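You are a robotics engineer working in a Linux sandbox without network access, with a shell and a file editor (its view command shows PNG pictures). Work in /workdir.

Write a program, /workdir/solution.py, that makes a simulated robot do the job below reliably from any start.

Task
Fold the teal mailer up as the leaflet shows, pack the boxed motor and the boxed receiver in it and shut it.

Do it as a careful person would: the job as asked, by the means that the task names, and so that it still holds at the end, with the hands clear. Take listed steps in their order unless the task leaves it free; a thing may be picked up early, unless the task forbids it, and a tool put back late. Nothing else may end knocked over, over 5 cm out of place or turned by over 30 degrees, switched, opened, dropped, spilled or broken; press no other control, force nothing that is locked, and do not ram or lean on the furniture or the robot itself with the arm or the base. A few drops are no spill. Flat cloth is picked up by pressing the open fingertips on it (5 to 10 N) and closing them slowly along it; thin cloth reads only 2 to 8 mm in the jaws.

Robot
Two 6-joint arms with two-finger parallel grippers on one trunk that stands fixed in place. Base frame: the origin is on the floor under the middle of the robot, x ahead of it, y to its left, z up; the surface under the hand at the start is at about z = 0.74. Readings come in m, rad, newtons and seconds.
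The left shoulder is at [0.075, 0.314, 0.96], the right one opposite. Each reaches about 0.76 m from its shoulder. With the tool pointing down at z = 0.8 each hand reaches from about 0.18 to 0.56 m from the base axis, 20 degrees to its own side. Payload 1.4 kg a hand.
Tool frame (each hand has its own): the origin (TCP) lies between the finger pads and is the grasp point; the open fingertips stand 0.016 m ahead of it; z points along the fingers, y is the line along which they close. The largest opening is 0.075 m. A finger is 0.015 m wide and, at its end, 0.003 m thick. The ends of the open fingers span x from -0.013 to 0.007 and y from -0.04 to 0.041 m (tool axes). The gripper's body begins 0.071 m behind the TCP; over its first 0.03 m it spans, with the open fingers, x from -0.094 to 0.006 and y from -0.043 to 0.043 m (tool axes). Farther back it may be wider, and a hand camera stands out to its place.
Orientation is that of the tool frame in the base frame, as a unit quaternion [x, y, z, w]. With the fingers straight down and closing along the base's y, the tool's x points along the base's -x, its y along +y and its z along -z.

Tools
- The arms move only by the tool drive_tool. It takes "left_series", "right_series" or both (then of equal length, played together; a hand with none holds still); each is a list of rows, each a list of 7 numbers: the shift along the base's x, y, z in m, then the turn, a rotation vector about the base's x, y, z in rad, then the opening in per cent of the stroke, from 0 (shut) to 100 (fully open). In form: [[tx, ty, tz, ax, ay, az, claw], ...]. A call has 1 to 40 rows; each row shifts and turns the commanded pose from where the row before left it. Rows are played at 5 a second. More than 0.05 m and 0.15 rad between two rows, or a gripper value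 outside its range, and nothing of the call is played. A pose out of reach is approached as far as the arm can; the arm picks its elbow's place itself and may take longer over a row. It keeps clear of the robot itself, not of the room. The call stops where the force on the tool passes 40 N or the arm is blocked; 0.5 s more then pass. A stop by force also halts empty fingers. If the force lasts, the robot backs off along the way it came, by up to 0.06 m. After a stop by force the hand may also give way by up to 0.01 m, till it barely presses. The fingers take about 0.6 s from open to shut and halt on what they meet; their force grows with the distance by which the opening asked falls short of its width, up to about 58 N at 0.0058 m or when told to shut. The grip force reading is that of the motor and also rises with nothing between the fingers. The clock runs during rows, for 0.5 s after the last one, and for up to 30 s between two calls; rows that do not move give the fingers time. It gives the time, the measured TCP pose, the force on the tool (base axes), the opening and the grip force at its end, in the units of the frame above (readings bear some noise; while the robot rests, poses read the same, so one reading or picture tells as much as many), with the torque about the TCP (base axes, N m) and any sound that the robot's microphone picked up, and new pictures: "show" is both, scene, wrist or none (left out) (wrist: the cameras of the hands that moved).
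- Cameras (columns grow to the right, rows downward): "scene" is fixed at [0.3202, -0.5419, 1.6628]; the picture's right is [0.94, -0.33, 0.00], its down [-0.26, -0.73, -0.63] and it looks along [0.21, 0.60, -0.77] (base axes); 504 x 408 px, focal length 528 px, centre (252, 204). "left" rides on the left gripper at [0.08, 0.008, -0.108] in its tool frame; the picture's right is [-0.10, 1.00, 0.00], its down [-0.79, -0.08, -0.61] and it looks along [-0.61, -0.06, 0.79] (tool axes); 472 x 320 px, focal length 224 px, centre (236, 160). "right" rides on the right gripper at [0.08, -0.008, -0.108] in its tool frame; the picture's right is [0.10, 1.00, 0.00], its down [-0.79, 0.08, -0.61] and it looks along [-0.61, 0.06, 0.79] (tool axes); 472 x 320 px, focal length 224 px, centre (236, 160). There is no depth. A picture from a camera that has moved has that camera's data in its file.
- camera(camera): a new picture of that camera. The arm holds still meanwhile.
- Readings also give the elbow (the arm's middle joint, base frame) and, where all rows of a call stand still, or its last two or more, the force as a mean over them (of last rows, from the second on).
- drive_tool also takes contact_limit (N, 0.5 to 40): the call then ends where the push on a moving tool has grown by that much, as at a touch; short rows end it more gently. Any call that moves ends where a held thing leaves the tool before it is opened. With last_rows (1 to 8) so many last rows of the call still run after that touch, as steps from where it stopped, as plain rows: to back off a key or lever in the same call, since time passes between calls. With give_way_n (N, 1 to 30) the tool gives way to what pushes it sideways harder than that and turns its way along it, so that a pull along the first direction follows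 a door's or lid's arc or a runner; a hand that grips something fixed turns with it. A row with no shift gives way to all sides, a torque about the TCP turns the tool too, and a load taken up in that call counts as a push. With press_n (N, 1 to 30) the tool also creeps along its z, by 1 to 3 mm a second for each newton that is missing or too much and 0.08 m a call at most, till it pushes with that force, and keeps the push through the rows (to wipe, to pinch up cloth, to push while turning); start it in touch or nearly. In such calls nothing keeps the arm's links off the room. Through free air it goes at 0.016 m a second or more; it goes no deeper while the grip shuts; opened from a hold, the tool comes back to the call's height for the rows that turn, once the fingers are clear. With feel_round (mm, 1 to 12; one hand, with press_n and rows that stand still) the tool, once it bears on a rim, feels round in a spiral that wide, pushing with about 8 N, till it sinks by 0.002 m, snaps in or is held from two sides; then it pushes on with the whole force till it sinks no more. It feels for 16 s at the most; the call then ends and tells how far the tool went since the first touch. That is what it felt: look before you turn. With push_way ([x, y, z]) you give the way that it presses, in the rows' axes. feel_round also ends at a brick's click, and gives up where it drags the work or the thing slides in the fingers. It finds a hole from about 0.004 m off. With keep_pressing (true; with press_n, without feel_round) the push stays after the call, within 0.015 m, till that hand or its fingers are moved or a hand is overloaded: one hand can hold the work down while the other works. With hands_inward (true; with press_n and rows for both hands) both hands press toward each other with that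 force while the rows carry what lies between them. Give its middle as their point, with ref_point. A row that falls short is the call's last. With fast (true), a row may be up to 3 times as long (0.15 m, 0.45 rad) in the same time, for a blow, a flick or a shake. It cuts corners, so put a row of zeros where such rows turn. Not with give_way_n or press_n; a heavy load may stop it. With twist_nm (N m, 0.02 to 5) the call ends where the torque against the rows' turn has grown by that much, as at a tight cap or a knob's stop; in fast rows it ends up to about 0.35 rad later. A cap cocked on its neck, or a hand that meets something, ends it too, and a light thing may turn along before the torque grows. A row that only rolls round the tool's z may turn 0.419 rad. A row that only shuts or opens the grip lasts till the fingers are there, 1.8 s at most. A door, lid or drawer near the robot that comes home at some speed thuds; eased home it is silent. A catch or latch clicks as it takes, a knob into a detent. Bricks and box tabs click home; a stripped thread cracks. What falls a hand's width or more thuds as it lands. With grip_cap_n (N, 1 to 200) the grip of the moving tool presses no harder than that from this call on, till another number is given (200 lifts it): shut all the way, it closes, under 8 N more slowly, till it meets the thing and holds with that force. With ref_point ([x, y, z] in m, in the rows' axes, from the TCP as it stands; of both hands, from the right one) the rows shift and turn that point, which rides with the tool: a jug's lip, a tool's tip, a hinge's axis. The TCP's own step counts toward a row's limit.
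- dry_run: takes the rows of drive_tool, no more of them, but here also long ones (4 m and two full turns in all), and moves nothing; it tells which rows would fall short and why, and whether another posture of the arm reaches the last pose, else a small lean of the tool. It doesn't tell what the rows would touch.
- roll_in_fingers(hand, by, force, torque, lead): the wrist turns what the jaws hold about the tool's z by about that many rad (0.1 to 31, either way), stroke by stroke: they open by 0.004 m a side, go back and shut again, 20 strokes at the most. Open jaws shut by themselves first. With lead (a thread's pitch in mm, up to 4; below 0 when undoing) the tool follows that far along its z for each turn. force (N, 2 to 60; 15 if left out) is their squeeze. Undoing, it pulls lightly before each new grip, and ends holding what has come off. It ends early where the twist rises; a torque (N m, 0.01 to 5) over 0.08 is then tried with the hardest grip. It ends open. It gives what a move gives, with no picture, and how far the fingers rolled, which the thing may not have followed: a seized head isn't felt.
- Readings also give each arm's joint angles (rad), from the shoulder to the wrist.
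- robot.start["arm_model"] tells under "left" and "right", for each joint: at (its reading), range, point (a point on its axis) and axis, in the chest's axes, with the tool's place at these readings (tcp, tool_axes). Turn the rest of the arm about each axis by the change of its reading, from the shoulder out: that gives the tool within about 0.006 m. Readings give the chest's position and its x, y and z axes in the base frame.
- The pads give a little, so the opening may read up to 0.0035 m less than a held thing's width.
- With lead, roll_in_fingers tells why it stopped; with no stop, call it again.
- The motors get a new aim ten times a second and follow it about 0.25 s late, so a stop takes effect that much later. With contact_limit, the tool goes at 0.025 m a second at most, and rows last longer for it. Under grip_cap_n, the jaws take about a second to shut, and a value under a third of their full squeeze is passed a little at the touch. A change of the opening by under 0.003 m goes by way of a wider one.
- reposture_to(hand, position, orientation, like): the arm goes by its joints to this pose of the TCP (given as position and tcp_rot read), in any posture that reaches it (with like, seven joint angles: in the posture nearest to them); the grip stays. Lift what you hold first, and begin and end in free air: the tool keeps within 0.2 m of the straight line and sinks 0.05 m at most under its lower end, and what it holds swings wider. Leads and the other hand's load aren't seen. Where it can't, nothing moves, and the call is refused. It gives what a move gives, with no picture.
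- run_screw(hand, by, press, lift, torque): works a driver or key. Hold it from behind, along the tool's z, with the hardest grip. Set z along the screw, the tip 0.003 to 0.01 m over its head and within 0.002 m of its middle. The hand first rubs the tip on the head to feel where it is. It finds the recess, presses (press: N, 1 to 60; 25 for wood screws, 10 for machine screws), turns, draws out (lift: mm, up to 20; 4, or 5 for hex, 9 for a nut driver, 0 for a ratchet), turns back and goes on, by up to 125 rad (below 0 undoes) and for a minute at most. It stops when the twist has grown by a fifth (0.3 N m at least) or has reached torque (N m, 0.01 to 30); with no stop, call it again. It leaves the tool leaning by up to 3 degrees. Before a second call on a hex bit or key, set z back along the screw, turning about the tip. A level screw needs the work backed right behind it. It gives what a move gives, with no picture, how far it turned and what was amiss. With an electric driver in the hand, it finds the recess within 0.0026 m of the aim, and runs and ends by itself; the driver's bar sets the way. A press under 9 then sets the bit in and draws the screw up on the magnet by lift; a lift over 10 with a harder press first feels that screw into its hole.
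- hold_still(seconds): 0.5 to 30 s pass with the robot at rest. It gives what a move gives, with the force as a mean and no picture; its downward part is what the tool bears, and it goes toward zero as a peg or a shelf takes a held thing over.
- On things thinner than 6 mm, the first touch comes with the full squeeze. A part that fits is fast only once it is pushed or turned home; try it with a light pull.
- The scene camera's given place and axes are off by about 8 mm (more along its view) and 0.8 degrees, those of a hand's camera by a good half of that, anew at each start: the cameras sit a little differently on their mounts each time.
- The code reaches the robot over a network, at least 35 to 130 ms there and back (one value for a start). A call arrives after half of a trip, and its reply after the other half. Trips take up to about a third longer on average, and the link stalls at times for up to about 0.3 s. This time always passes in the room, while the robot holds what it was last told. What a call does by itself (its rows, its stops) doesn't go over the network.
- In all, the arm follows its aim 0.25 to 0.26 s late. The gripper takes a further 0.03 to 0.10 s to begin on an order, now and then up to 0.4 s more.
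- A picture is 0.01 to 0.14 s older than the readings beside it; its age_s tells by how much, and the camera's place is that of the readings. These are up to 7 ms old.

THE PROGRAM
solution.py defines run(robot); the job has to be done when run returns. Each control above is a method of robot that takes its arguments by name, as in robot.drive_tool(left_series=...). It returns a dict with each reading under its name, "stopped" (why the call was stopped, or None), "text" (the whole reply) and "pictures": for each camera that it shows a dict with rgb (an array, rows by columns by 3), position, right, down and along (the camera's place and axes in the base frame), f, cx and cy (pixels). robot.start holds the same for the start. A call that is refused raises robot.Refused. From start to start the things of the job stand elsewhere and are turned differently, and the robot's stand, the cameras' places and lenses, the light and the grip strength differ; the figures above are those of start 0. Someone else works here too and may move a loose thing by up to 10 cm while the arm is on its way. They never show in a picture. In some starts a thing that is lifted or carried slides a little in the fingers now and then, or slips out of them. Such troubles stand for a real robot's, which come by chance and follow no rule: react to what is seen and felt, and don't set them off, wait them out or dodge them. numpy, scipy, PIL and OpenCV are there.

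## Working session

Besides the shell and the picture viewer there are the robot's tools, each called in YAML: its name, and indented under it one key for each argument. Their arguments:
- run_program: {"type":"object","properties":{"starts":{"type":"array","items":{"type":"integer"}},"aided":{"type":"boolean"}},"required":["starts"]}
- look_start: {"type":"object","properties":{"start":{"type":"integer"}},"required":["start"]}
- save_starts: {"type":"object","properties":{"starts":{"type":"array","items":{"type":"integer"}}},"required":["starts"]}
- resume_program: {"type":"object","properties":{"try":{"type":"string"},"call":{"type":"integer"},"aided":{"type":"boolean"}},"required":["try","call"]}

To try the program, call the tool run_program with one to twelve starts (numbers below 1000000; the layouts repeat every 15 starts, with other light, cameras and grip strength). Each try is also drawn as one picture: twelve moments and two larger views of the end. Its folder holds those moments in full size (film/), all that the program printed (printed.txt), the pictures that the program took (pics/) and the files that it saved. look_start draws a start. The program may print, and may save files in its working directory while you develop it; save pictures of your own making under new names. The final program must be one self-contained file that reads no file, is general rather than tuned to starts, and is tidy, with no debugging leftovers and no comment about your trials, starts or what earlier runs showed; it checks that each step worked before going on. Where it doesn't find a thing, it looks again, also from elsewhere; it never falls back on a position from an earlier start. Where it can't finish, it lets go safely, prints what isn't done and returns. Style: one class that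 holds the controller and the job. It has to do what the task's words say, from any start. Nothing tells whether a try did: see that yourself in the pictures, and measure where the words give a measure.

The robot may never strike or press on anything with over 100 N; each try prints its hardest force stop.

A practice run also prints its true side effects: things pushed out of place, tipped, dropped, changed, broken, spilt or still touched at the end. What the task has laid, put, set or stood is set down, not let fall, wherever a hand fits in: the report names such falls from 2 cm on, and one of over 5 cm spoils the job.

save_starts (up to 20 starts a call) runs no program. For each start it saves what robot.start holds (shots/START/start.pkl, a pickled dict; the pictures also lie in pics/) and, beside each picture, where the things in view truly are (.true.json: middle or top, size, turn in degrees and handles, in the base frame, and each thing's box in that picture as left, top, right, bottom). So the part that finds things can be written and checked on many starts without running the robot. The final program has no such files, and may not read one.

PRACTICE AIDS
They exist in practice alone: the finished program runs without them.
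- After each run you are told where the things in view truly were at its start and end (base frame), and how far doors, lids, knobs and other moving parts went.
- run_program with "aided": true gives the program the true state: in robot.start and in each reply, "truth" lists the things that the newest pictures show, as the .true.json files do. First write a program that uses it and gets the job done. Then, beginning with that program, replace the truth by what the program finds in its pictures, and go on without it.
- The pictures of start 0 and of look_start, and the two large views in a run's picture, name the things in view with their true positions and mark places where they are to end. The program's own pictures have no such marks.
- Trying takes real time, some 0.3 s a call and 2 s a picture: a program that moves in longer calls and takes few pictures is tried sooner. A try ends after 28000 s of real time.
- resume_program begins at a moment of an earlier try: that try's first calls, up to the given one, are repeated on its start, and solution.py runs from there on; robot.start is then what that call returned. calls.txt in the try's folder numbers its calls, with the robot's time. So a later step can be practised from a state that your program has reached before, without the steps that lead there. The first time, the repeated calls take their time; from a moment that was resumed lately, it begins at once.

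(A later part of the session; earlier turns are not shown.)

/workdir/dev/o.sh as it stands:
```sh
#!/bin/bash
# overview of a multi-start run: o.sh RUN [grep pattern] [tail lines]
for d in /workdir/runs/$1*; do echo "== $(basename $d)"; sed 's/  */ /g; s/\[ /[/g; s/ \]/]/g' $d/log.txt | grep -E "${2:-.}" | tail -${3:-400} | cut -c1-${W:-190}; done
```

```bash
cd /workdir; W=200 dev/o.sh 106 "TROUBLE|FAILED|OOR|END|LEAN|slide mailer|MARK s9|TRY.* [1-9] margin" 12
```

```text
== 106_start30
123 TRY lay the blank square 3 margin -2.8
137 TRY lay the blank square 4 margin -2.7
151 TRY lay the blank square 5 margin -1.8
164 TRY lay the blank square 6 margin -2.2
177 TRY lay the blank square 7 margin -2.0
190 TRY lay the blank square 8 margin -2.4
203 TRY lay the blank square 9 margin -2.3
270 TRY lift the back wall 1 margin 6.3
279 LEAN [1] 2.15
453 TROUBLE lock the right wall the mailer is not as it should be 
474 FAILED close_walls the mailer is not as it should be 
487 END [0.354, 0.091, 0.766] -96.0 front=78.5 back=48.3 lid=-19.0 Rfe=86.6 Rt=49.1 Ri=64.8 Lfe=96.2 Lbe=88.9 Lo=37.7 Lt=1.0 Li=1.1
== 106_start31
92 TRY lay the blank square 1 margin -9.9
106 TRY lay the blank square 2 margin -9.9
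120 TRY lay the blank square 3 margin -10.0
134 TRY lay the blank square 4 margin -9.9
148 TRY lay the blank square 5 margin -13.2
162 TRY lay the blank square 6 margin -12.6
176 TRY lay the blank square 7 margin -12.8
190 TRY lay the blank square 8 margin -13.0
204 TRY lay the blank square 9 margin -9.9
232 FAILED lay_out lay the blank square 
245 END [0.386, -0.001, 0.742] -97.0
== 106_start32
167 TRY lay the blank square 5 margin -5.4
181 TRY lay the blank square 6 margin -6.6
195 TRY lay the blank square 7 margin -7.8
209 TRY lay the blank square 8 margin -0.7
222 TRY lay the blank square 9 margin -0.6
289 TRY lift the back wall 1 margin 6.3
646 LEAN [1, -1] 6.17
647 LEAN [1, -1] 5.63
651 LEAN [1, -1] 5.07
652 LEAN [1, -1] 2.57
655 MARK s9 t=1242
658 END [0.372, 0.005, 0.741] -80.0 front=91.3 back=89.2 lid=93.4 tuck=86.0 Rfe=89.4 Rw=92.5 Ro=89.5 Rt=86.5 Ri=92.8 Lfe=89.4 Lbe=89.3 Lw=91.4 Lo=89.5 Lt=86.4 Li=92.9
== 106_start33
129 TRY lift the back wall 1 margin 6.3
263 TROUBLE lock the right wall an arm was stopped on its way 
284 FAILED close_walls the mailer is not as it should be 
297 END [0.414, 0.005, 0.764] -87.0 front=77.4 Rfe=96.0 Rbe=83.6 Ro=37.9 Rt=1.0 Ri=1.1 Lfe=91.1 Lbe=88.4 Lo=39.6 Lt=1.2 Li=1.3
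== 106_start36
67 TRY lay the blank square 1 margin -26.7
82 TRY lay the blank square 2 margin -30.0
97 TRY lay the blank square 3 margin -33.3
113 TRY lay the blank square 4 margin -33.5
129 TRY lay the blank square 5 margin -41.8
145 TRY lay the blank square 6 margin -46.8
162 TRY lay the blank square 7 margin -55.6
179 TRY lay the blank square 8 margin -56.9
196 TRY lay the blank square 9 margin -60.0
231 FAILED lay_out lay the blank square 
244 END [0.35, -0.062, 0.742] -80.0
== 106_start37
61 TROUBLE lay the blank square a hand is held up 
89 TRY lay the blank square 1 margin -15.5
103 TRY lay the blank square 2 margin -15.5
117 TRY lay the blank square 3 margin -14.9
131 TRY lay the blank square 4 margin -14.4
145 TRY lay the blank square 5 margin -14.6
159 TRY lay the blank square 6 margin -13.0
173 TRY lay the blank square 7 margin -13.2
187 TRY lay the blank square 8 margin -13.5
201 TRY lay the blank square 9 margin -13.6
229 FAILED lay_out lay the blank square 
242 END [0.391, 0.013, 0.742] -96.0
== 106_start38
92 TRY lay the blank square 1 margin -16.9
106 TRY lay the blank square 2 margin -16.2
120 TRY lay the blank square 3 margin -16.7
134 TRY lay the blank square 4 margin -16.9
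148 TRY lay the blank square 5 margin -19.5
163 TRY lay the blank square 6 margin -19.5
178 TRY lay the blank square 7 margin -19.6
193 TRY lay the blank square 8 margin -19.3
208 TRY lay the blank square 9 margin -19.6
238 FAILED lay_out lay the blank square 
251 END [0.376, -0.014, 0.742] -88.0
== 106_start40
108 TRY lay the blank square 3 margin -6.4
122 TRY lay the blank square 4 margin -6.4
136 TRY lay the blank square 5 margin -6.4
150 TRY lay the blank square 6 margin -6.2
164 TRY lay the blank square 7 margin -4.4
178 TRY lay the blank square 8 margin -4.6
192 TRY lay the blank square 9 margin -6.5
261 TRY lift the back wall 1 margin 6.2
270 LEAN [1] 1.86
441 TROUBLE lock the right wall the mailer is not as it should be 
462 FAILED close_walls the mailer is not as it should be 
475 END [0.325, 0.194, 0.764] -132.0 front=66.0 back=44.4 lid=-19.5 Rfe=86.6 Rt=50.0 Ri=64.5 Lfe=93.7 Lbe=87.5 Lw=0.9 Lo=35.1 Lt=0.6 Li=0.8
== 106_start41
118 TRY lift the back wall 1 margin -9.4
128 TRY lift the back wall 2 margin 5.9
262 TROUBLE lock the right wall an arm was stopped on its way 
283 FAILED close_walls the mailer is not as it should be 
296 END [0.399, -0.01, 0.764] -90.0 front=77.9 Rfe=92.9 Rbe=86.0 Ro=37.5 Rt=1.0 Ri=1.1 Lfe=92.4 Lbe=88.3 Lo=38.4 Lt=1.2 Li=1.3
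== 106_start42
99 TRY lay the blank square 1 margin -16.6
113 TRY lay the blank square 2 margin -19.2
128 TRY lay the blank square 3 margin -20.2
143 TRY lay the blank square 4 margin -20.2
158 TRY lay the blank square 5 margin -22.0
173 TRY lay the blank square 6 margin -25.2
188 TRY lay the blank square 7 margin -28.5
204 TRY lay the blank square 8 margin -29.1
220 TRY lay the blank square 9 margin -28.5
252 FAILED lay_out lay the blank square 
265 END [0.37, -0.011, 0.742] -79.0
== 106_start43
98 TRY lay the blank square 1 margin -168.5
122 TRY lay the blank square 2 margin -121.7
143 TRY lay the blank square 3 margin -14.5
157 TRY lay the blank square 4 margin -3.6
171 TRY lay the blank square 5 margin -9.5
185 TRY lay the blank square 6 margin -12.7
199 TRY lay the blank square 7 margin -14.3
213 TRY lay the blank square 8 margin -14.5
227 TRY lay the blank square 9 margin -3.0
255 FAILED lay_out lay the blank square 
268 END [0.377, 0.013, 0.742] -96.0
== 106_start44
114 TRY lift the back wall 1 margin -9.4
124 TRY lift the back wall 2 margin 6.2
174 TRY stand the front wall upright 1 margin 1.1
211 TROUBLE fold the left ears in an arm was stopped on its way 
241 TRY fold the left ears in 1 margin 17.5
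324 slide mailer -1 (422, 0)
523 LEAN [1, -1] 2.55
528 LEAN [1, -1] 5.10
532 MARK s9 t=1190
535 END [0.377, -0.012, 0.741] -80.0 front=91.3 back=86.1 lid=96.7 tuck=82.3 Rfe=89.4 Rbe=89.3 Rw=88.9 Ro=89.5 Rt=86.0 Ri=93.3 Lfe=89.4 Lbe=89.5 Lw=93.8 Lo=89.5 Lt=85.7 Li=93.6
```

```bash
cd /workdir; L(){ sed 's/  */ /g; s/\[ /[/g; s/ \]/]/g' runs/106_start$1/log.txt | awk -v a=$2 -v b=$3 '$1>=a && $1<=b' | cut -c1-${4:-170}; }; L 31 92 106; echo; L 36 112 129
```

```text
92 found [381.6 -0.5] 263.29 0.99 478.00 [0.392, -0.004, 0.742] -97.0
92 TRY lay the blank square 1 margin -9.9
92 stroke [426.3 -5.8 4.6] [440. 0. 4.7] [(122, 49, 45), (-122, -49, 225)]
95 steer 1 [-5.5 -4.3 -0.8] [0. 0. 0.] 
95 steer -1 [8.2 11.3 0.7] [0. 0. 0.] 
96 steer 1 [-4.4 -3.7 -0.7] [-3.8 -3. 0.] 
96 steer -1 [7.7 11.1 0.8] [5.8 7.9 0.] 
97 steer 1 [-2.5 -2. -0.4] [-6.9 -5.6 0.] 
97 steer -1 [7.3 10.7 1.3] [11.2 15.7 0.] 
98 steer 1 [-5.9 6. -0.3] [0. 0. 0.] 
98 steer -1 [9. 10.7 -0.1] [0. 0. 0.] 
99 steer 1 [-7.5 14.8 0.1] [-4.1 4.2 0.] 
99 steer -1 [9.8 10.7 0.9] [6.3 7.5 0.] 
100 steer 1 [-11.4 22.2 0.4] [-9.4 14.6 0.] 
100 steer -1 [11.1 9.8 1.] [13.2 15. 0.] 
101 steer 1 [-9.2 23. 0.6] [-16.2 20.2 0.] 
101 steer -1 [10.8 9.8 1.2] [19.6 21.7 0.] 
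102 steer 1 [-8.9 23. 0.6] [-20.7 19.7 0.] 
102 steer -1 [11.4 9.5 1.4] [19.3 24.4 0.] 
106 found [381.4 -0.5] 263.28 0.98 476.00 [0.392, -0.004, 0.742] -97.0
106 TRY lay the blank square 2 margin -9.9
106 stroke [426.1 -5.8 4.6] [440. 0. 4.7] [(122, 49, 45), (-122, -49, 225)]

113 found [368.2 -27.3] 275.77 0.98 429.00 [0.366, -0.037, 0.742] -86.0
113 TRY lay the blank square 4 margin -33.5
113 stroke [412.9 -22.7 4.8] [450. 0. 4.7] [(122, -49, -45), (-122, 49, 135)]
116 steer 1 [4.4 -6.8 -0.] [0. 0. 0.] 
116 steer -1 [4.8 -2.6 0.8] [0. 0. 0.] 
117 steer 1 [2.6 -4.9 -1.7] [3.1 -4.7 0.] 
117 steer -1 [1.6 0.6 0.6] [3.4 -1.8 0.] 
118 steer 1 [1.3 -1.9 -1.8] [4.9 -8.2 0.] 
118 steer -1 [-7.7 9.2 1.] [4.5 -1.4 0.] 
119 steer 1 [10.3 -16.1 -4.] [0. 0. 0.] 
119 steer -1 [-5.6 14.2 1.3] [0. 0. 0.] 
120 steer 1 [3.6 -5.2 -4.7] [7.2 -11.2 0.] 
120 steer -1 [-6.1 19.2 1.5] [-3.9 9.9 0.] 
121 steer 1 [2. -0.8 -4.] [9.8 -14.9 0.] 
121 steer -1 [-4.4 19.5 1.6] [-8.2 22.9 0.] 
122 steer 1 [0.9 -1.4 -4.8] [11.2 -15.5 0.] 
122 steer -1 [-1.7 20. 1.6] [-12.7 23.4 0.] 
123 steer 1 [0.5 -0.8 -4.9] [11.8 -16.5 0.] 
123 steer -1 [1.3 19.9 1.6] [-15.3 23.7 0.] 
124 steer 1 [0.3 -0.7 -5.] [12.1 -17. 0.] 
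124 steer -1 [2.1 19.1 1.6] [-15.8 23.7 0.] 
125 steer 1 [-1.1 2.5 -3.3] [12.3 -17.5 0.] 
125 steer -1 [2.3 18.7 1.6] [-15.6 23.7 0.] 
129 found [363.4 -36.4] 277.66 0.98 416.00 [0.361, -0.046, 0.742] -84.0
129 TRY lay the blank square 5 margin -41.8
129 stroke [408. -30.4 4.8] [450. 0. 4.7] [(122, -49, -45), (-122, 49, 135)]
```

```bash
cd /workdir; ls src; wc -l src/*.py
```

```text
0_head.py
1_arm.py
2_see.py
3_cal.py
4_boxes.py
4_lay.py
5_tools.py
6_walls.py
7_sides.py
8_lid.py
8_run.py
9_tail.py
dev.py
ed.py
mk.py
x
   173 src/0_head.py
   244 src/1_arm.py
   357 src/2_see.py
   126 src/3_cal.py
   267 src/4_boxes.py
   128 src/4_lay.py
    69 src/5_tools.py
   179 src/6_walls.py
   149 src/7_sides.py
   124 src/8_lid.py
   190 src/8_run.py
     3 src/9_tail.py
   117 src/dev.py
    10 src/ed.py
    26 src/mk.py
  2162 total
```

```bash
cd /workdir/src; cat 0_head.py 1_arm.py
```

```text
"""Fold a roll-end mailer, pack two boxed parts in it and shut it.

Lengths are in mm and forces in N. The mailer's frame has its origin under the middle of its
floor, x to the right-hand wall, y to the lid and z up. Moves are written for the right hand
(side +1) and mirrored for the left one (side -1). A tool pose is that of the fingertips.
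"""
import re
from contextlib import suppress
from functools import partial
from types import SimpleNamespace

import cv2
import numpy as np
from scipy.ndimage import map_coordinates
from scipy.optimize import least_squares
from scipy.spatial.transform import Rotation

RIGHT, LEFT = 1, -1
HANDS = {RIGHT: 'right', LEFT: 'left'}
TABLE = 740.0
CARD = 3.0
TIP_AHEAD = 16.0
STROKE = 75.0
X, Y, Z = np.eye(3)
TCP = np.eye(4) - TIP_AHEAD * np.outer(np.eye(4)[2], np.eye(4)[3])
ROW_UNITS = np.array([1e3, 1e3, 1e3, 1, 1, 1])  # the robot takes rows to four decimals of m and rad

JOINTS = [0, 1, 3, 4, 5, 6]
STIFFNESS = np.array([80, 80, 80, 10, 10, 10]) * 1e3
FRICTION = np.array([4.5, 12, 9.5, 8, 7.5, 7]) * 1e-3
# Spread of the arm's errors: joint zeros, joint gains, sag, place of the base, camera mount.
ERROR_SPREAD = np.r_[[.05] * 6, [.015] * 6, .003, .003, .015, .015, [4] * 3, [.005] * 3,
                     [5] * 3, [.01] * 3]
LINK_WEIGHTS = np.triu(np.tile([1.5, 1, .5, 1.2], (4, 1))) * 9.81e-3
TRUNK_FRONT, TRUNK_TOP = 159, 940
ELBOW_RANGE = (.36, 2.8)
USUAL_POSTURE = np.array([.4, .8, 1.3, .8, 1.57, 0])
EASY_JOINTS = np.array([[-1.2, -1.2, .3, -1.35, .4, -1.85], [2, 1.9, 2.6, 1.4, 2.7, 1.85]])
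# One finger's cross-sections: distance behind the tip, least x, thickness.
FINGER = np.array([(0, -7, 2.5), (21, -26, 8), (33, -40, 13), (45, -60, 22), (54, -82, 28),
                   (63, -100, 28), (72, -100, 28)])
FINGER_EDGES = np.array([(x, sign * np.interp(behind, FINGER[:, 0], FINGER[:, 2]), -behind)
                         for behind in range(55) for sign in (1, -1)
                         for x in np.linspace(np.interp(behind, FINGER[:, 0], FINGER[:, 1]), 6, 5)])
TIP_CORNER = np.array([5.5, 1.3, 0])

# The flat blank. Each panel: parent, direction away from its crease, place of the crease, outline.
BLANK = {
    'floor': (None, None, 0, [(-83.2, -44.5), (83.2, -44.5), (83.2, 44.5), (-83.2, 44.5)]),
    'front': ('floor', -Y, 44.5, [(80, -44.5), (-80, -44.5), (-80, -100.1), (-10.7, -100.1),
                                  (-7.6, -92.4), (0, -89.3), (7.6, -92.4), (10.7, -100.1),
                                  (80, -100.1)]),
    'back': ('floor', Y, 44.5, [(-80, 44.5), (80, 44.5), (80, 101.3), (-80, 101.3)]),
    'lid': ('back', Y, 101.3, [(-72, 101.3), (72, 101.3), (72, 187.1), (-72, 187.1)]),
    'tuck': ('lid', Y, 187.1, [(-66.4, 187.1), (66.4, 187.1), (66.4, 220), (61.8, 229.2),
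                               (52, 237.5), (-52, 237.5), (-61.8, 229.2), (-66.4, 220)]),
}
for _s in HANDS:
    for _name, _parent, _crease, _outline in [
        ('front ear', 'front', 80, [(80, -98.3), (95, -97.1), (119, -82.6), (119, -52),
                                    (115, -47.5), (80, -47.5)]),
        ('back ear', 'back', 80, [(80, 47.5), (115, 47.5), (119, 52), (119, 82.6), (95, 97.1),
                                  (80, 98.3)]),
        ('wing', 'lid', 72, [(72, 105), (78, 105.5), (88, 109.2), (98, 115.2), (109.2, 127),
                             (118.8, 141), (118.8, 164), (72, 179.3)]),
        ('outer', 'floor', 83.2, [(83.2, -45.6), (140.2, -45.6), (140.2, 45.6), (83.2, 45.6)]),
        ('top', ('outer', _s), 140.2, [(140.2, -41.6), (147.1, -41.3), (147.1, 41.3),
                                       (140.2, 41.6)]),
        ('inner', ('top', _s), 147.1, [(147.1, -41.3), (200, -38.7), (200, 38.7), (147.1, 41.3)]),
    ]:
        BLANK[_name, _s] = (_parent, _s * X, _crease, [(_s * x, y) for x, y in _outline[::_s]])
PANELS = list(BLANK)
CREASE_INSET = 1.2  # by so much a folded crease is rounded off
BLANK_MIDDLE = np.array([0, 45., 0])
# Pairs of nooks in the blank's outline (x, y, direction out of it); a fingertip in each holds the blank fast.
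NOOKS = [[(side * x, y, 90 + side * (way - 90)) for x, y, way in pair] for side in HANDS
         for pair in [((122, -49, -45), (-122, 49, 135)), ((75, 182, 40), (-122, -49, 225)), ((75, 182, 40), (0, -93, -90))]]
NOOK_ATTITUDES = [(8, 90, 0, -18), (0, 90, 0, -8), (16, 90, 0, -32), (0, 90, 45, -8), (0, 90, 80, -6)]
BOXES = {'motor': (46, 46, 20), 'receiver': (54, 36, 16)}
PACKING_PLACE = (422, 0)
GRIP_HEIGHT = 8.0
BOX_SQUEEZE = 25
# Where the hands pass low over the table: middle along y, and half sizes, in the mailer's frame.
HAND_ZONES = [(-28, (320, 33)), (50, (255, 110)), (50, (200, 135))]
# Places (from the base, in the mailer's axes) and attitudes from which the whole mat is seen.
LOOKOUTS = [((200, 300, 200), (10, 30, 30)), ((330, 370, 220), (0, 0, 70)), ((230, 430, 200), (15, 0, 0))]
# Places in the mailer's frame, and attitudes, from which it is inspected.
INSPECTIONS = [((190, -20, 130), (30, 70, 20)), ((150, -80, 190), (20, 40, 20)), ((200, 10, 210), (15, 70, 50))]
LID_INSPECTIONS = [((150, 65, 150), (22, 85, 70))] + INSPECTIONS[::-1]
# Places over the blank's middle, and attitudes, from which the hand cameras are calibrated.
FIRST_VIEWS = [((120, -90, 130), (20, 40, 25)), ((110, -60, 80), (15, 50, 0)), ((150, -50, 70), (45, 80, 5)),
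               ((130, -120, 80), (35, 15, 55)), ((130, -40, 60), (25, 45, 30))]
CLOSE_VIEWS = [((100, -90, 90), (10, 40, 20)), ((170, -50, 45), (45, 90, 0)), ((135, -130, 50), (40, 5, 75)),
               ((90, 0, 60), (55, 85, 5)), ((90, -70, 45), (25, 20, -20)), ((110, -30, 130), (35, 50, 30)),
               ((200, -60, 60), (15, 60, 10))]


class Failed(Exception):
    """A step did not work."""


def frame(rotation=np.eye(3), place=(0, 0, 0)):
    result = np.eye(4)
    result[:3, :3], result[:3, 3] = rotation, place
    return result


def spin(vector):
    """Rotation matrix of a rotation vector."""
    return cv2.Rodrigues(np.asarray(vector, float))[0]


def turn(axis, degrees):
    return spin(np.asarray(axis) * np.radians(degrees))


def turn_between(start, end):
    """Rotation vector that takes one frame's axes to another's."""
    r = end[:3, :3] @ start[:3, :3].T
    half = np.array([r[2, 1] - r[1, 2], r[0, 2] - r[2, 0], r[1, 0] - r[0, 1]]) / 2
    sine = np.sqrt(half @ half) + 1e-12
    return half * np.arctan2(sine, (r.trace() - 1) / 2) / sine


def cross(a, b):
    return a[..., [1, 2, 0]] * b[..., [2, 0, 1]] - a[..., [2, 0, 1]] * b[..., [1, 2, 0]]


def hinge(axis, point, radians):
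    rotation = spin(axis * radians)
    return frame(rotation, point - rotation @ point)


def carry(pose, points):
    return np.asarray(points, float) @ pose[:3, :3].T + pose[:3, 3]


def nudge(pose, twist):
    """A pose shifted by twist[:3] and turned about its own origin by twist[3:]."""
    return frame(spin(twist[3:]) @ pose[:3, :3], pose[:3, 3] + twist[:3])


def twist_between(start, end):
    return np.concatenate([end[:3, 3] - start[:3, 3], turn_between(start, end)])


def attitude(tilt, heading, yaw, skew=0):
    """Axes of the right tool: its camera yawed from the front to the right, its tip tilted
    towards a heading (0 to the lid, 90 to the left), and a last turn about the closing line."""
    return (turn(turn(Z, heading) @ X, tilt) @ turn(Z, yaw + 90) @ np.diag([-1., 1, -1])
            @ turn(Y, skew))


def wrap(degrees, period=360):
    return (degrees + period / 2) % period - period / 2


class MailerJob:
    """The controller of both arms, the cameras' model of the mailer, and the job's steps."""

    def __init__(self, robot):
        self.robot = robot
        self.reading = robot.start
        self.hand_corners = np.vstack(self.hand_shape(STROKE))
        self.arms = {side: self.new_arm(side) for side in HANDS}
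        self.scene_error = np.zeros(6)
        self.state = np.zeros(2 + len(PANELS))
        self.spread = np.diag(np.r_[400, 400, .01, [1e-6] * (len(PANELS) - 1)])
        self.sightings, self.blank_places, self.fingertips = [], [], {}
        self.clicked, self.tries = False, 0
        self.boxes, self.target, self.room_map = {}, (400, 0), None
        self.build_blank()

    # ---- The arms' geometry ----

    def new_arm(self, side):
        model = self.reading['arm_model'][HANDS[side]]
        chest = np.array(self.reading['chest position']) * 1e3
        axes = np.array(model['axis'])[JOINTS]
        tool = frame(Rotation.from_matrix(np.array(model['tool_axes']).T).as_matrix(),
                     np.array(model['tcp']) * 1e3 + chest) @ frame(place=TIP_AHEAD * Z)
        arm = SimpleNamespace(
            side=side, name=HANDS[side], zero=np.array(model['at'])[JOINTS], tool=tool,
            limits=np.array(model['range'])[JOINTS], axes=axes / np.linalg.norm(axes, axis=1)[:, None],
            points=np.array(model['point'])[JOINTS] * 1e3 + chest, errors=np.zeros(len(ERROR_SPREAD)),
            local=np.zeros(6), way=np.zeros(6), force=np.zeros(3))
        arm.limits[2] = ELBOW_RANGE
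        arm.screws = np.array([(hinge(axis, point, np.pi / 2) - hinge(axis, point, -np.pi / 2)) / 2
                               for axis, point in zip(arm.axes, arm.points)])
        arm.opening = min(STROKE, self.reading[arm.name + '_gripper_width'] * 1e3)
        self.read_arm(arm)
        arm.aim, arm.wanted = arm.read, arm.joints
        arm.goal = self.true_pose(arm, arm.joints)
        arm.mount = np.linalg.inv(arm.read) @ self.given_camera(self.reading['pictures'][arm.name])
        return arm

    def read_arm(self, arm):
        reading = self.reading
        arm.read = frame(Rotation.from_quat(reading[arm.name + '_tcp_rot']).as_matrix(),
                         np.array(reading[arm.name + '_position']) * 1e3) @ frame(place=TIP_AHEAD * Z)
        arm.joints = self.solve(arm, arm.read, np.array(reading[arm.name + '_joint angles'])[JOINTS])[0]
        arm.width = reading[arm.name + '_gripper_width'] * 1e3

    @staticmethod
    def chain(arm, joints):
        """The ideal arm's tip pose, with a point on each joint's axis and those axes."""
        angles = (joints - arm.zero)[:, None, None]
        links = np.eye(4) + np.sin(angles) * arm.screws + (1 - np.cos(angles)) * (arm.screws @ arm.screws)
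        for index in range(1, 6):
            links[index] = links[index - 1] @ links[index]
        points = (links[:, :3, :3] @ arm.points[..., None])[..., 0] + links[:, :3, 3]
        return links[5] @ arm.tool, points, (links[:, :3, :3] @ arm.axes[..., None])[..., 0]

    def levers(self, arm, joints):
        """How the tip moves with each joint."""
        pose, points, axes = self.chain(arm, joints)
        return cross(axes, pose[:3, 3] - points)

    def solve(self, arm, target, joints):
        """The ideal arm's joint angles for a tip pose, and how far they fall short of it."""
        scale = np.r_[1, 1, 1, 200, 200, 200]
        for _ in range(50):
            pose, points, axes = self.chain(arm, joints)
            miss = twist_between(pose, target) * scale
            if np.linalg.norm(miss) < .01:
                break
            slope = np.hstack([cross(axes, pose[:3, 3] - points), 200 * axes]).T
            step = np.linalg.solve(slope.T @ slope + 10 * np.eye(6), slope.T @ miss)
            joints = joints + step * min(1, .4 / np.abs(step).max())
        return joints, np.linalg.norm(miss)

    def joint_errors(self, arm, joints, errors):
        """By how much the joints truly stand off their readings."""
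        pose, points, axes = self.chain(arm, joints)
        middles = np.vstack([(points[1:4] + points[2:5]) / 2, carry(pose, (-35, 0, -130))])
        levers = np.einsum('jk,jki->ji', LINK_WEIGHTS, middles - points[1:5, None])
        result = errors[:6] + errors[6:12] * (joints - USUAL_POSTURE)
        result[1:5] += errors[12:16] * cross(levers, axes[1:5])[:, 2]
        return result

    @staticmethod
    def base_error(errors):
        middle = frame(place=(400, 0, TABLE))
        return nudge(middle, errors[16:22]) @ np.linalg.inv(middle)

    def true_pose(self, arm, joints, errors=None):
        errors = arm.errors if errors is None else errors
        pose = self.chain(arm, joints + self.joint_errors(arm, joints, errors))[0]
        return nudge(self.base_error(errors) @ pose, arm.local)

    def joints_for(self, arm, pose, near):
        """The readings at which the tip truly has this pose."""
        ideal = np.linalg.inv(self.base_error(arm.errors)) @ nudge(pose, -arm.local)
        true, miss = self.solve(arm, ideal, near)
        joints = true - self.joint_errors(arm, true, arm.errors)
        joints = true - self.joint_errors(arm, joints, arm.errors)
        if miss > .5 or (joints < arm.limits[:, 0] + .03).any() or (joints > arm.limits[:, 1] - .03).any():
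            MailerJob.unreach = ('UNREACH', arm.name, carry(np.linalg.inv(self.mailer()), pose[:3, 3]).round(), joints.round(2), round(miss))  #D
            raise Failed(f'the {arm.name} hand cannot reach its place')
        return joints

    def trunk_room(self, arm, joints):
        """How far a hand stays ahead of the robot's trunk."""
        corners = carry(self.chain(arm, joints)[0], self.hand_corners)
        return (corners[:, 0] + np.maximum(corners[:, 2] - TRUNK_TOP, 0)).min() - TRUNK_FRONT

    def joints_near(self, arm, pose, near, lead):
        """The readings for a pose that leave room for a lead; at the end of its reach the tool leans a little."""
        def miss(joints):
            return np.r_[twist_between(self.true_pose(arm, joints), pose) * np.repeat((1, 20), 3),
                         min(0, self.trunk_room(arm, joints + lead) - 2)]

        bounds = arm.limits.T + ((.045,), (-.045,)) - (np.minimum(lead, 0), np.maximum(lead, 0))
        with suppress(Failed):
            joints = self.joints_for(arm, pose, near)
            if (bounds[0] < joints).all() and (joints < bounds[1]).all() and self.trunk_room(arm, joints + lead) > 2:
                return joints
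        fit = least_squares(miss, np.clip(near, *bounds), bounds=bounds, ftol=1e-5)
        self.leaned = max(getattr(self, 'leaned', 0), np.linalg.norm(fit.fun) / 20)  #D
        self.require(np.linalg.norm(fit.fun) < 6, f'the {arm.name} hand cannot reach its place')
        return fit.x

    def tip(self, side):
        """Where the fingertips are, in the mailer's frame as the right hand would have it."""
        arm = self.arms[side]
        place = self.true_pose(arm, arm.joints)[:3, 3]
        return carry(np.linalg.inv(self.mailer()), place) * (side, 1, 1)

    # ---- Motion ----

    def at(self, side, place, axes, opening=0, push=(0, 0, 0), origin=None):
        """A waypoint from its right-handed description in the mailer's (or another) frame."""
        origin = self.mailer() if origin is None else origin
        mirror = np.diag([side, 1., 1])
        pose = origin @ frame(mirror @ axes @ np.diag([1., side, 1]), mirror @ place)
        return SimpleNamespace(pose=pose, opening=opening, push=origin[:3, :3] @ mirror @ push)

    def plan(self, arm, waypoints, pace):
        """Rows through the waypoints that allow for the joints' friction and for the push."""
        steps, last = [], SimpleNamespace(pose=arm.goal, opening=arm.opening, push=arm.force)
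        for number, point in enumerate(waypoints):
            twist = twist_between(last.pose, point.pose)
            length = max(np.linalg.norm(twist[:3]) / pace, np.linalg.norm(twist[3:]) / min(.12, pace / 150),
                         np.linalg.norm(point.push - last.push) / 3, 1)
            shares = np.linspace(0, 1, int(np.ceil(length - .01)) + 1)[1:]
            if point is waypoints[-1] and np.linalg.norm(twist[:3]) / len(shares) > 8:
                shares = np.r_[shares[:-1], 1 - np.array([.4, .12, 0]) / len(shares)]
            steps += [(number, nudge(last.pose, twist * share), point.opening,
                       last.push + (point.push - last.push) * share) for share in shares]
            last = point
        after = SimpleNamespace(**vars(arm))
        rows, after.bound_for = [], []
        for number, pose, opening, push in steps:
            if pose[2, 3] < TABLE - 12:
                raise Failed('a move would go through the table')
            joints = self.joints_near(arm, pose, after.wanted, self.levers(arm, after.wanted) @ push / STIFFNESS)
            after.way = np.clip(after.way + (joints - after.wanted) / .002, -1, 1)
            lead = FRICTION * after.way + self.levers(arm, joints) @ push / STIFFNESS
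            aim = self.chain(arm, joints + lead)[0]
            after.rows = getattr(after, 'rows', [])[:len(rows)] + [(joints, joints + lead, opening)]  #D
            tcp = after.aim @ TCP
            twist = twist_between(tcp, aim @ TCP)
            parts = int(max(np.linalg.norm(twist[:3]) / 49, np.linalg.norm(twist[3:]) / .148)) + 1
            row = np.round(twist / ROW_UNITS / parts, 4)
            rows += [[*row, opening / STROKE * 100]] * parts
            after.bound_for += [number] * parts
            after.aim = nudge(tcp, row * ROW_UNITS * parts) @ np.linalg.inv(TCP)
            after.wanted, after.goal, after.opening, after.force = joints, pose, opening, push
        return rows, after

    def move(self, paths, pace=35, **options):
        """Take one or both hands through waypoints at `pace` mm a row."""
        plans = {side: self.plan(self.arms[side], path, pace) for side, path in paths.items()}
        count = max(len(rows) for rows, _ in plans.values())
        series = {}
        for side, (rows, after) in plans.items():
            rows += [[0] * 6 + rows[-1][6:]] * (count - len(rows))
            series[after.name + '_series'] = np.array(rows, float).tolist()
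            vars(self.arms[side]).update(vars(after))
        for first in range(0, count, 40):
            self.reading = self.robot.drive_tool(
                **{name: rows[first:first + 40] for name, rows in series.items()}, **options)
            self.calls += 1  #D
            for arm in self.arms.values():
                self.read_arm(arm)
            self.trace(paths)  #D
            self.clicked |= 'click' in self.reading['text']
            stopped = self.reading['stopped'] or ''
            if stopped or 'approached as far' in self.reading['text']:
                holding = {side: [SimpleNamespace(pose=arm.goal, opening=arm.opening, push=arm.force)]
                           for side, arm in self.arms.items() if arm.force.any()}
                for side in HANDS if stopped else paths:
                    self.start_afresh(self.arms[side])
                row = re.search(r'row (\d+)', self.reading['text'])
                if 'left the tool' not in stopped or not row:
                    raise Failed('an arm was stopped on its way')
                # Card that slips between the fingers ends a call too; the rest of the way still holds.
                done = first + int(row[1])
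                rest = {side: path[self.arms[side].bound_for[:done][-1]:] for side, path in paths.items()}
                return self.move({**holding, **rest}, pace, **options)

    def travel(self, paths):
        """Take free hands through waypoints, or as near to them as they get."""
        try:
            if paths:
                self.move(paths)
        except Failed:
            for side in paths:
                self.resume_aim(side)

    def steer(self, paths, pace, limit, most):
        """Take hands to one waypoint after another, making up by `most` mm for how far they missed the last."""
        extra = {side: np.zeros(3) for side in paths}
        for points in zip(*paths.values()):
            self.move({side: [SimpleNamespace(**{**vars(point), 'pose': frame(place=extra[side]) @ point.pose})]
                       for side, point in zip(paths, points)}, pace)
            for side, point in zip(paths, points):
                arm = self.arms[side]
                miss = (point.pose - self.true_pose(arm, arm.joints))[:3, 3]
                self.log('  steer', side, miss @ self.mailer()[:3, :3], extra[side] @ self.mailer()[:3, :3], self.peek(side) if self.angle('tuck') > 20 and side == RIGHT else '')  #D
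                self.require(np.linalg.norm(miss) < limit, 'a hand is held up')
                extra[side] = np.clip(extra[side] + .7 * miss, np.negative(most), most)

    def wait(self, seconds):
        self.robot.hold_still(seconds=seconds)
        self.calls += 1  #D

    def start_afresh(self, arm):
        """After a stop the robot aims at where the hand is."""
        arm.aim, arm.wanted, arm.goal = arm.read, arm.joints, self.true_pose(arm, arm.joints)
        arm.way, arm.force = np.zeros(6), np.zeros(3)

    def resume_aim(self, side):
        """Tell the robot outright to aim at where a free hand is."""
        arm = self.arms[side]
        tcp = arm.read @ TCP
        with suppress(self.robot.Refused):
            self.calls += 1  #D
            self.reading = self.robot.reposture_to(
                hand=arm.name, position=(tcp[:3, 3] / 1e3).tolist(), like=self.reading[arm.name + '_joint angles'],
                orientation=Rotation.from_matrix(tcp[:3, :3]).as_quat().tolist())
            self.start_afresh(arm)
            self.read_arm(arm)

    def felt(self, side):
        """The force that the tip exerts, from how far the joints trail their aims (base axes)."""
        arm = self.arms[side]
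        trail = self.solve(arm, arm.aim, arm.joints)[0] - arm.joints - FRICTION * arm.way
        return np.linalg.lstsq(self.levers(arm, arm.joints) / (STIFFNESS * FRICTION)[:, None],
                               trail / FRICTION, rcond=None)[0]

    def here(self, side, shift=(0, 0, 0), opening=None):
        """The hand's present goal as a waypoint, shifted along the base's axes."""
        arm = self.arms[side]
        return SimpleNamespace(pose=frame(place=shift) @ arm.goal, push=np.zeros(3),
                               opening=arm.opening if opening is None else opening)
```

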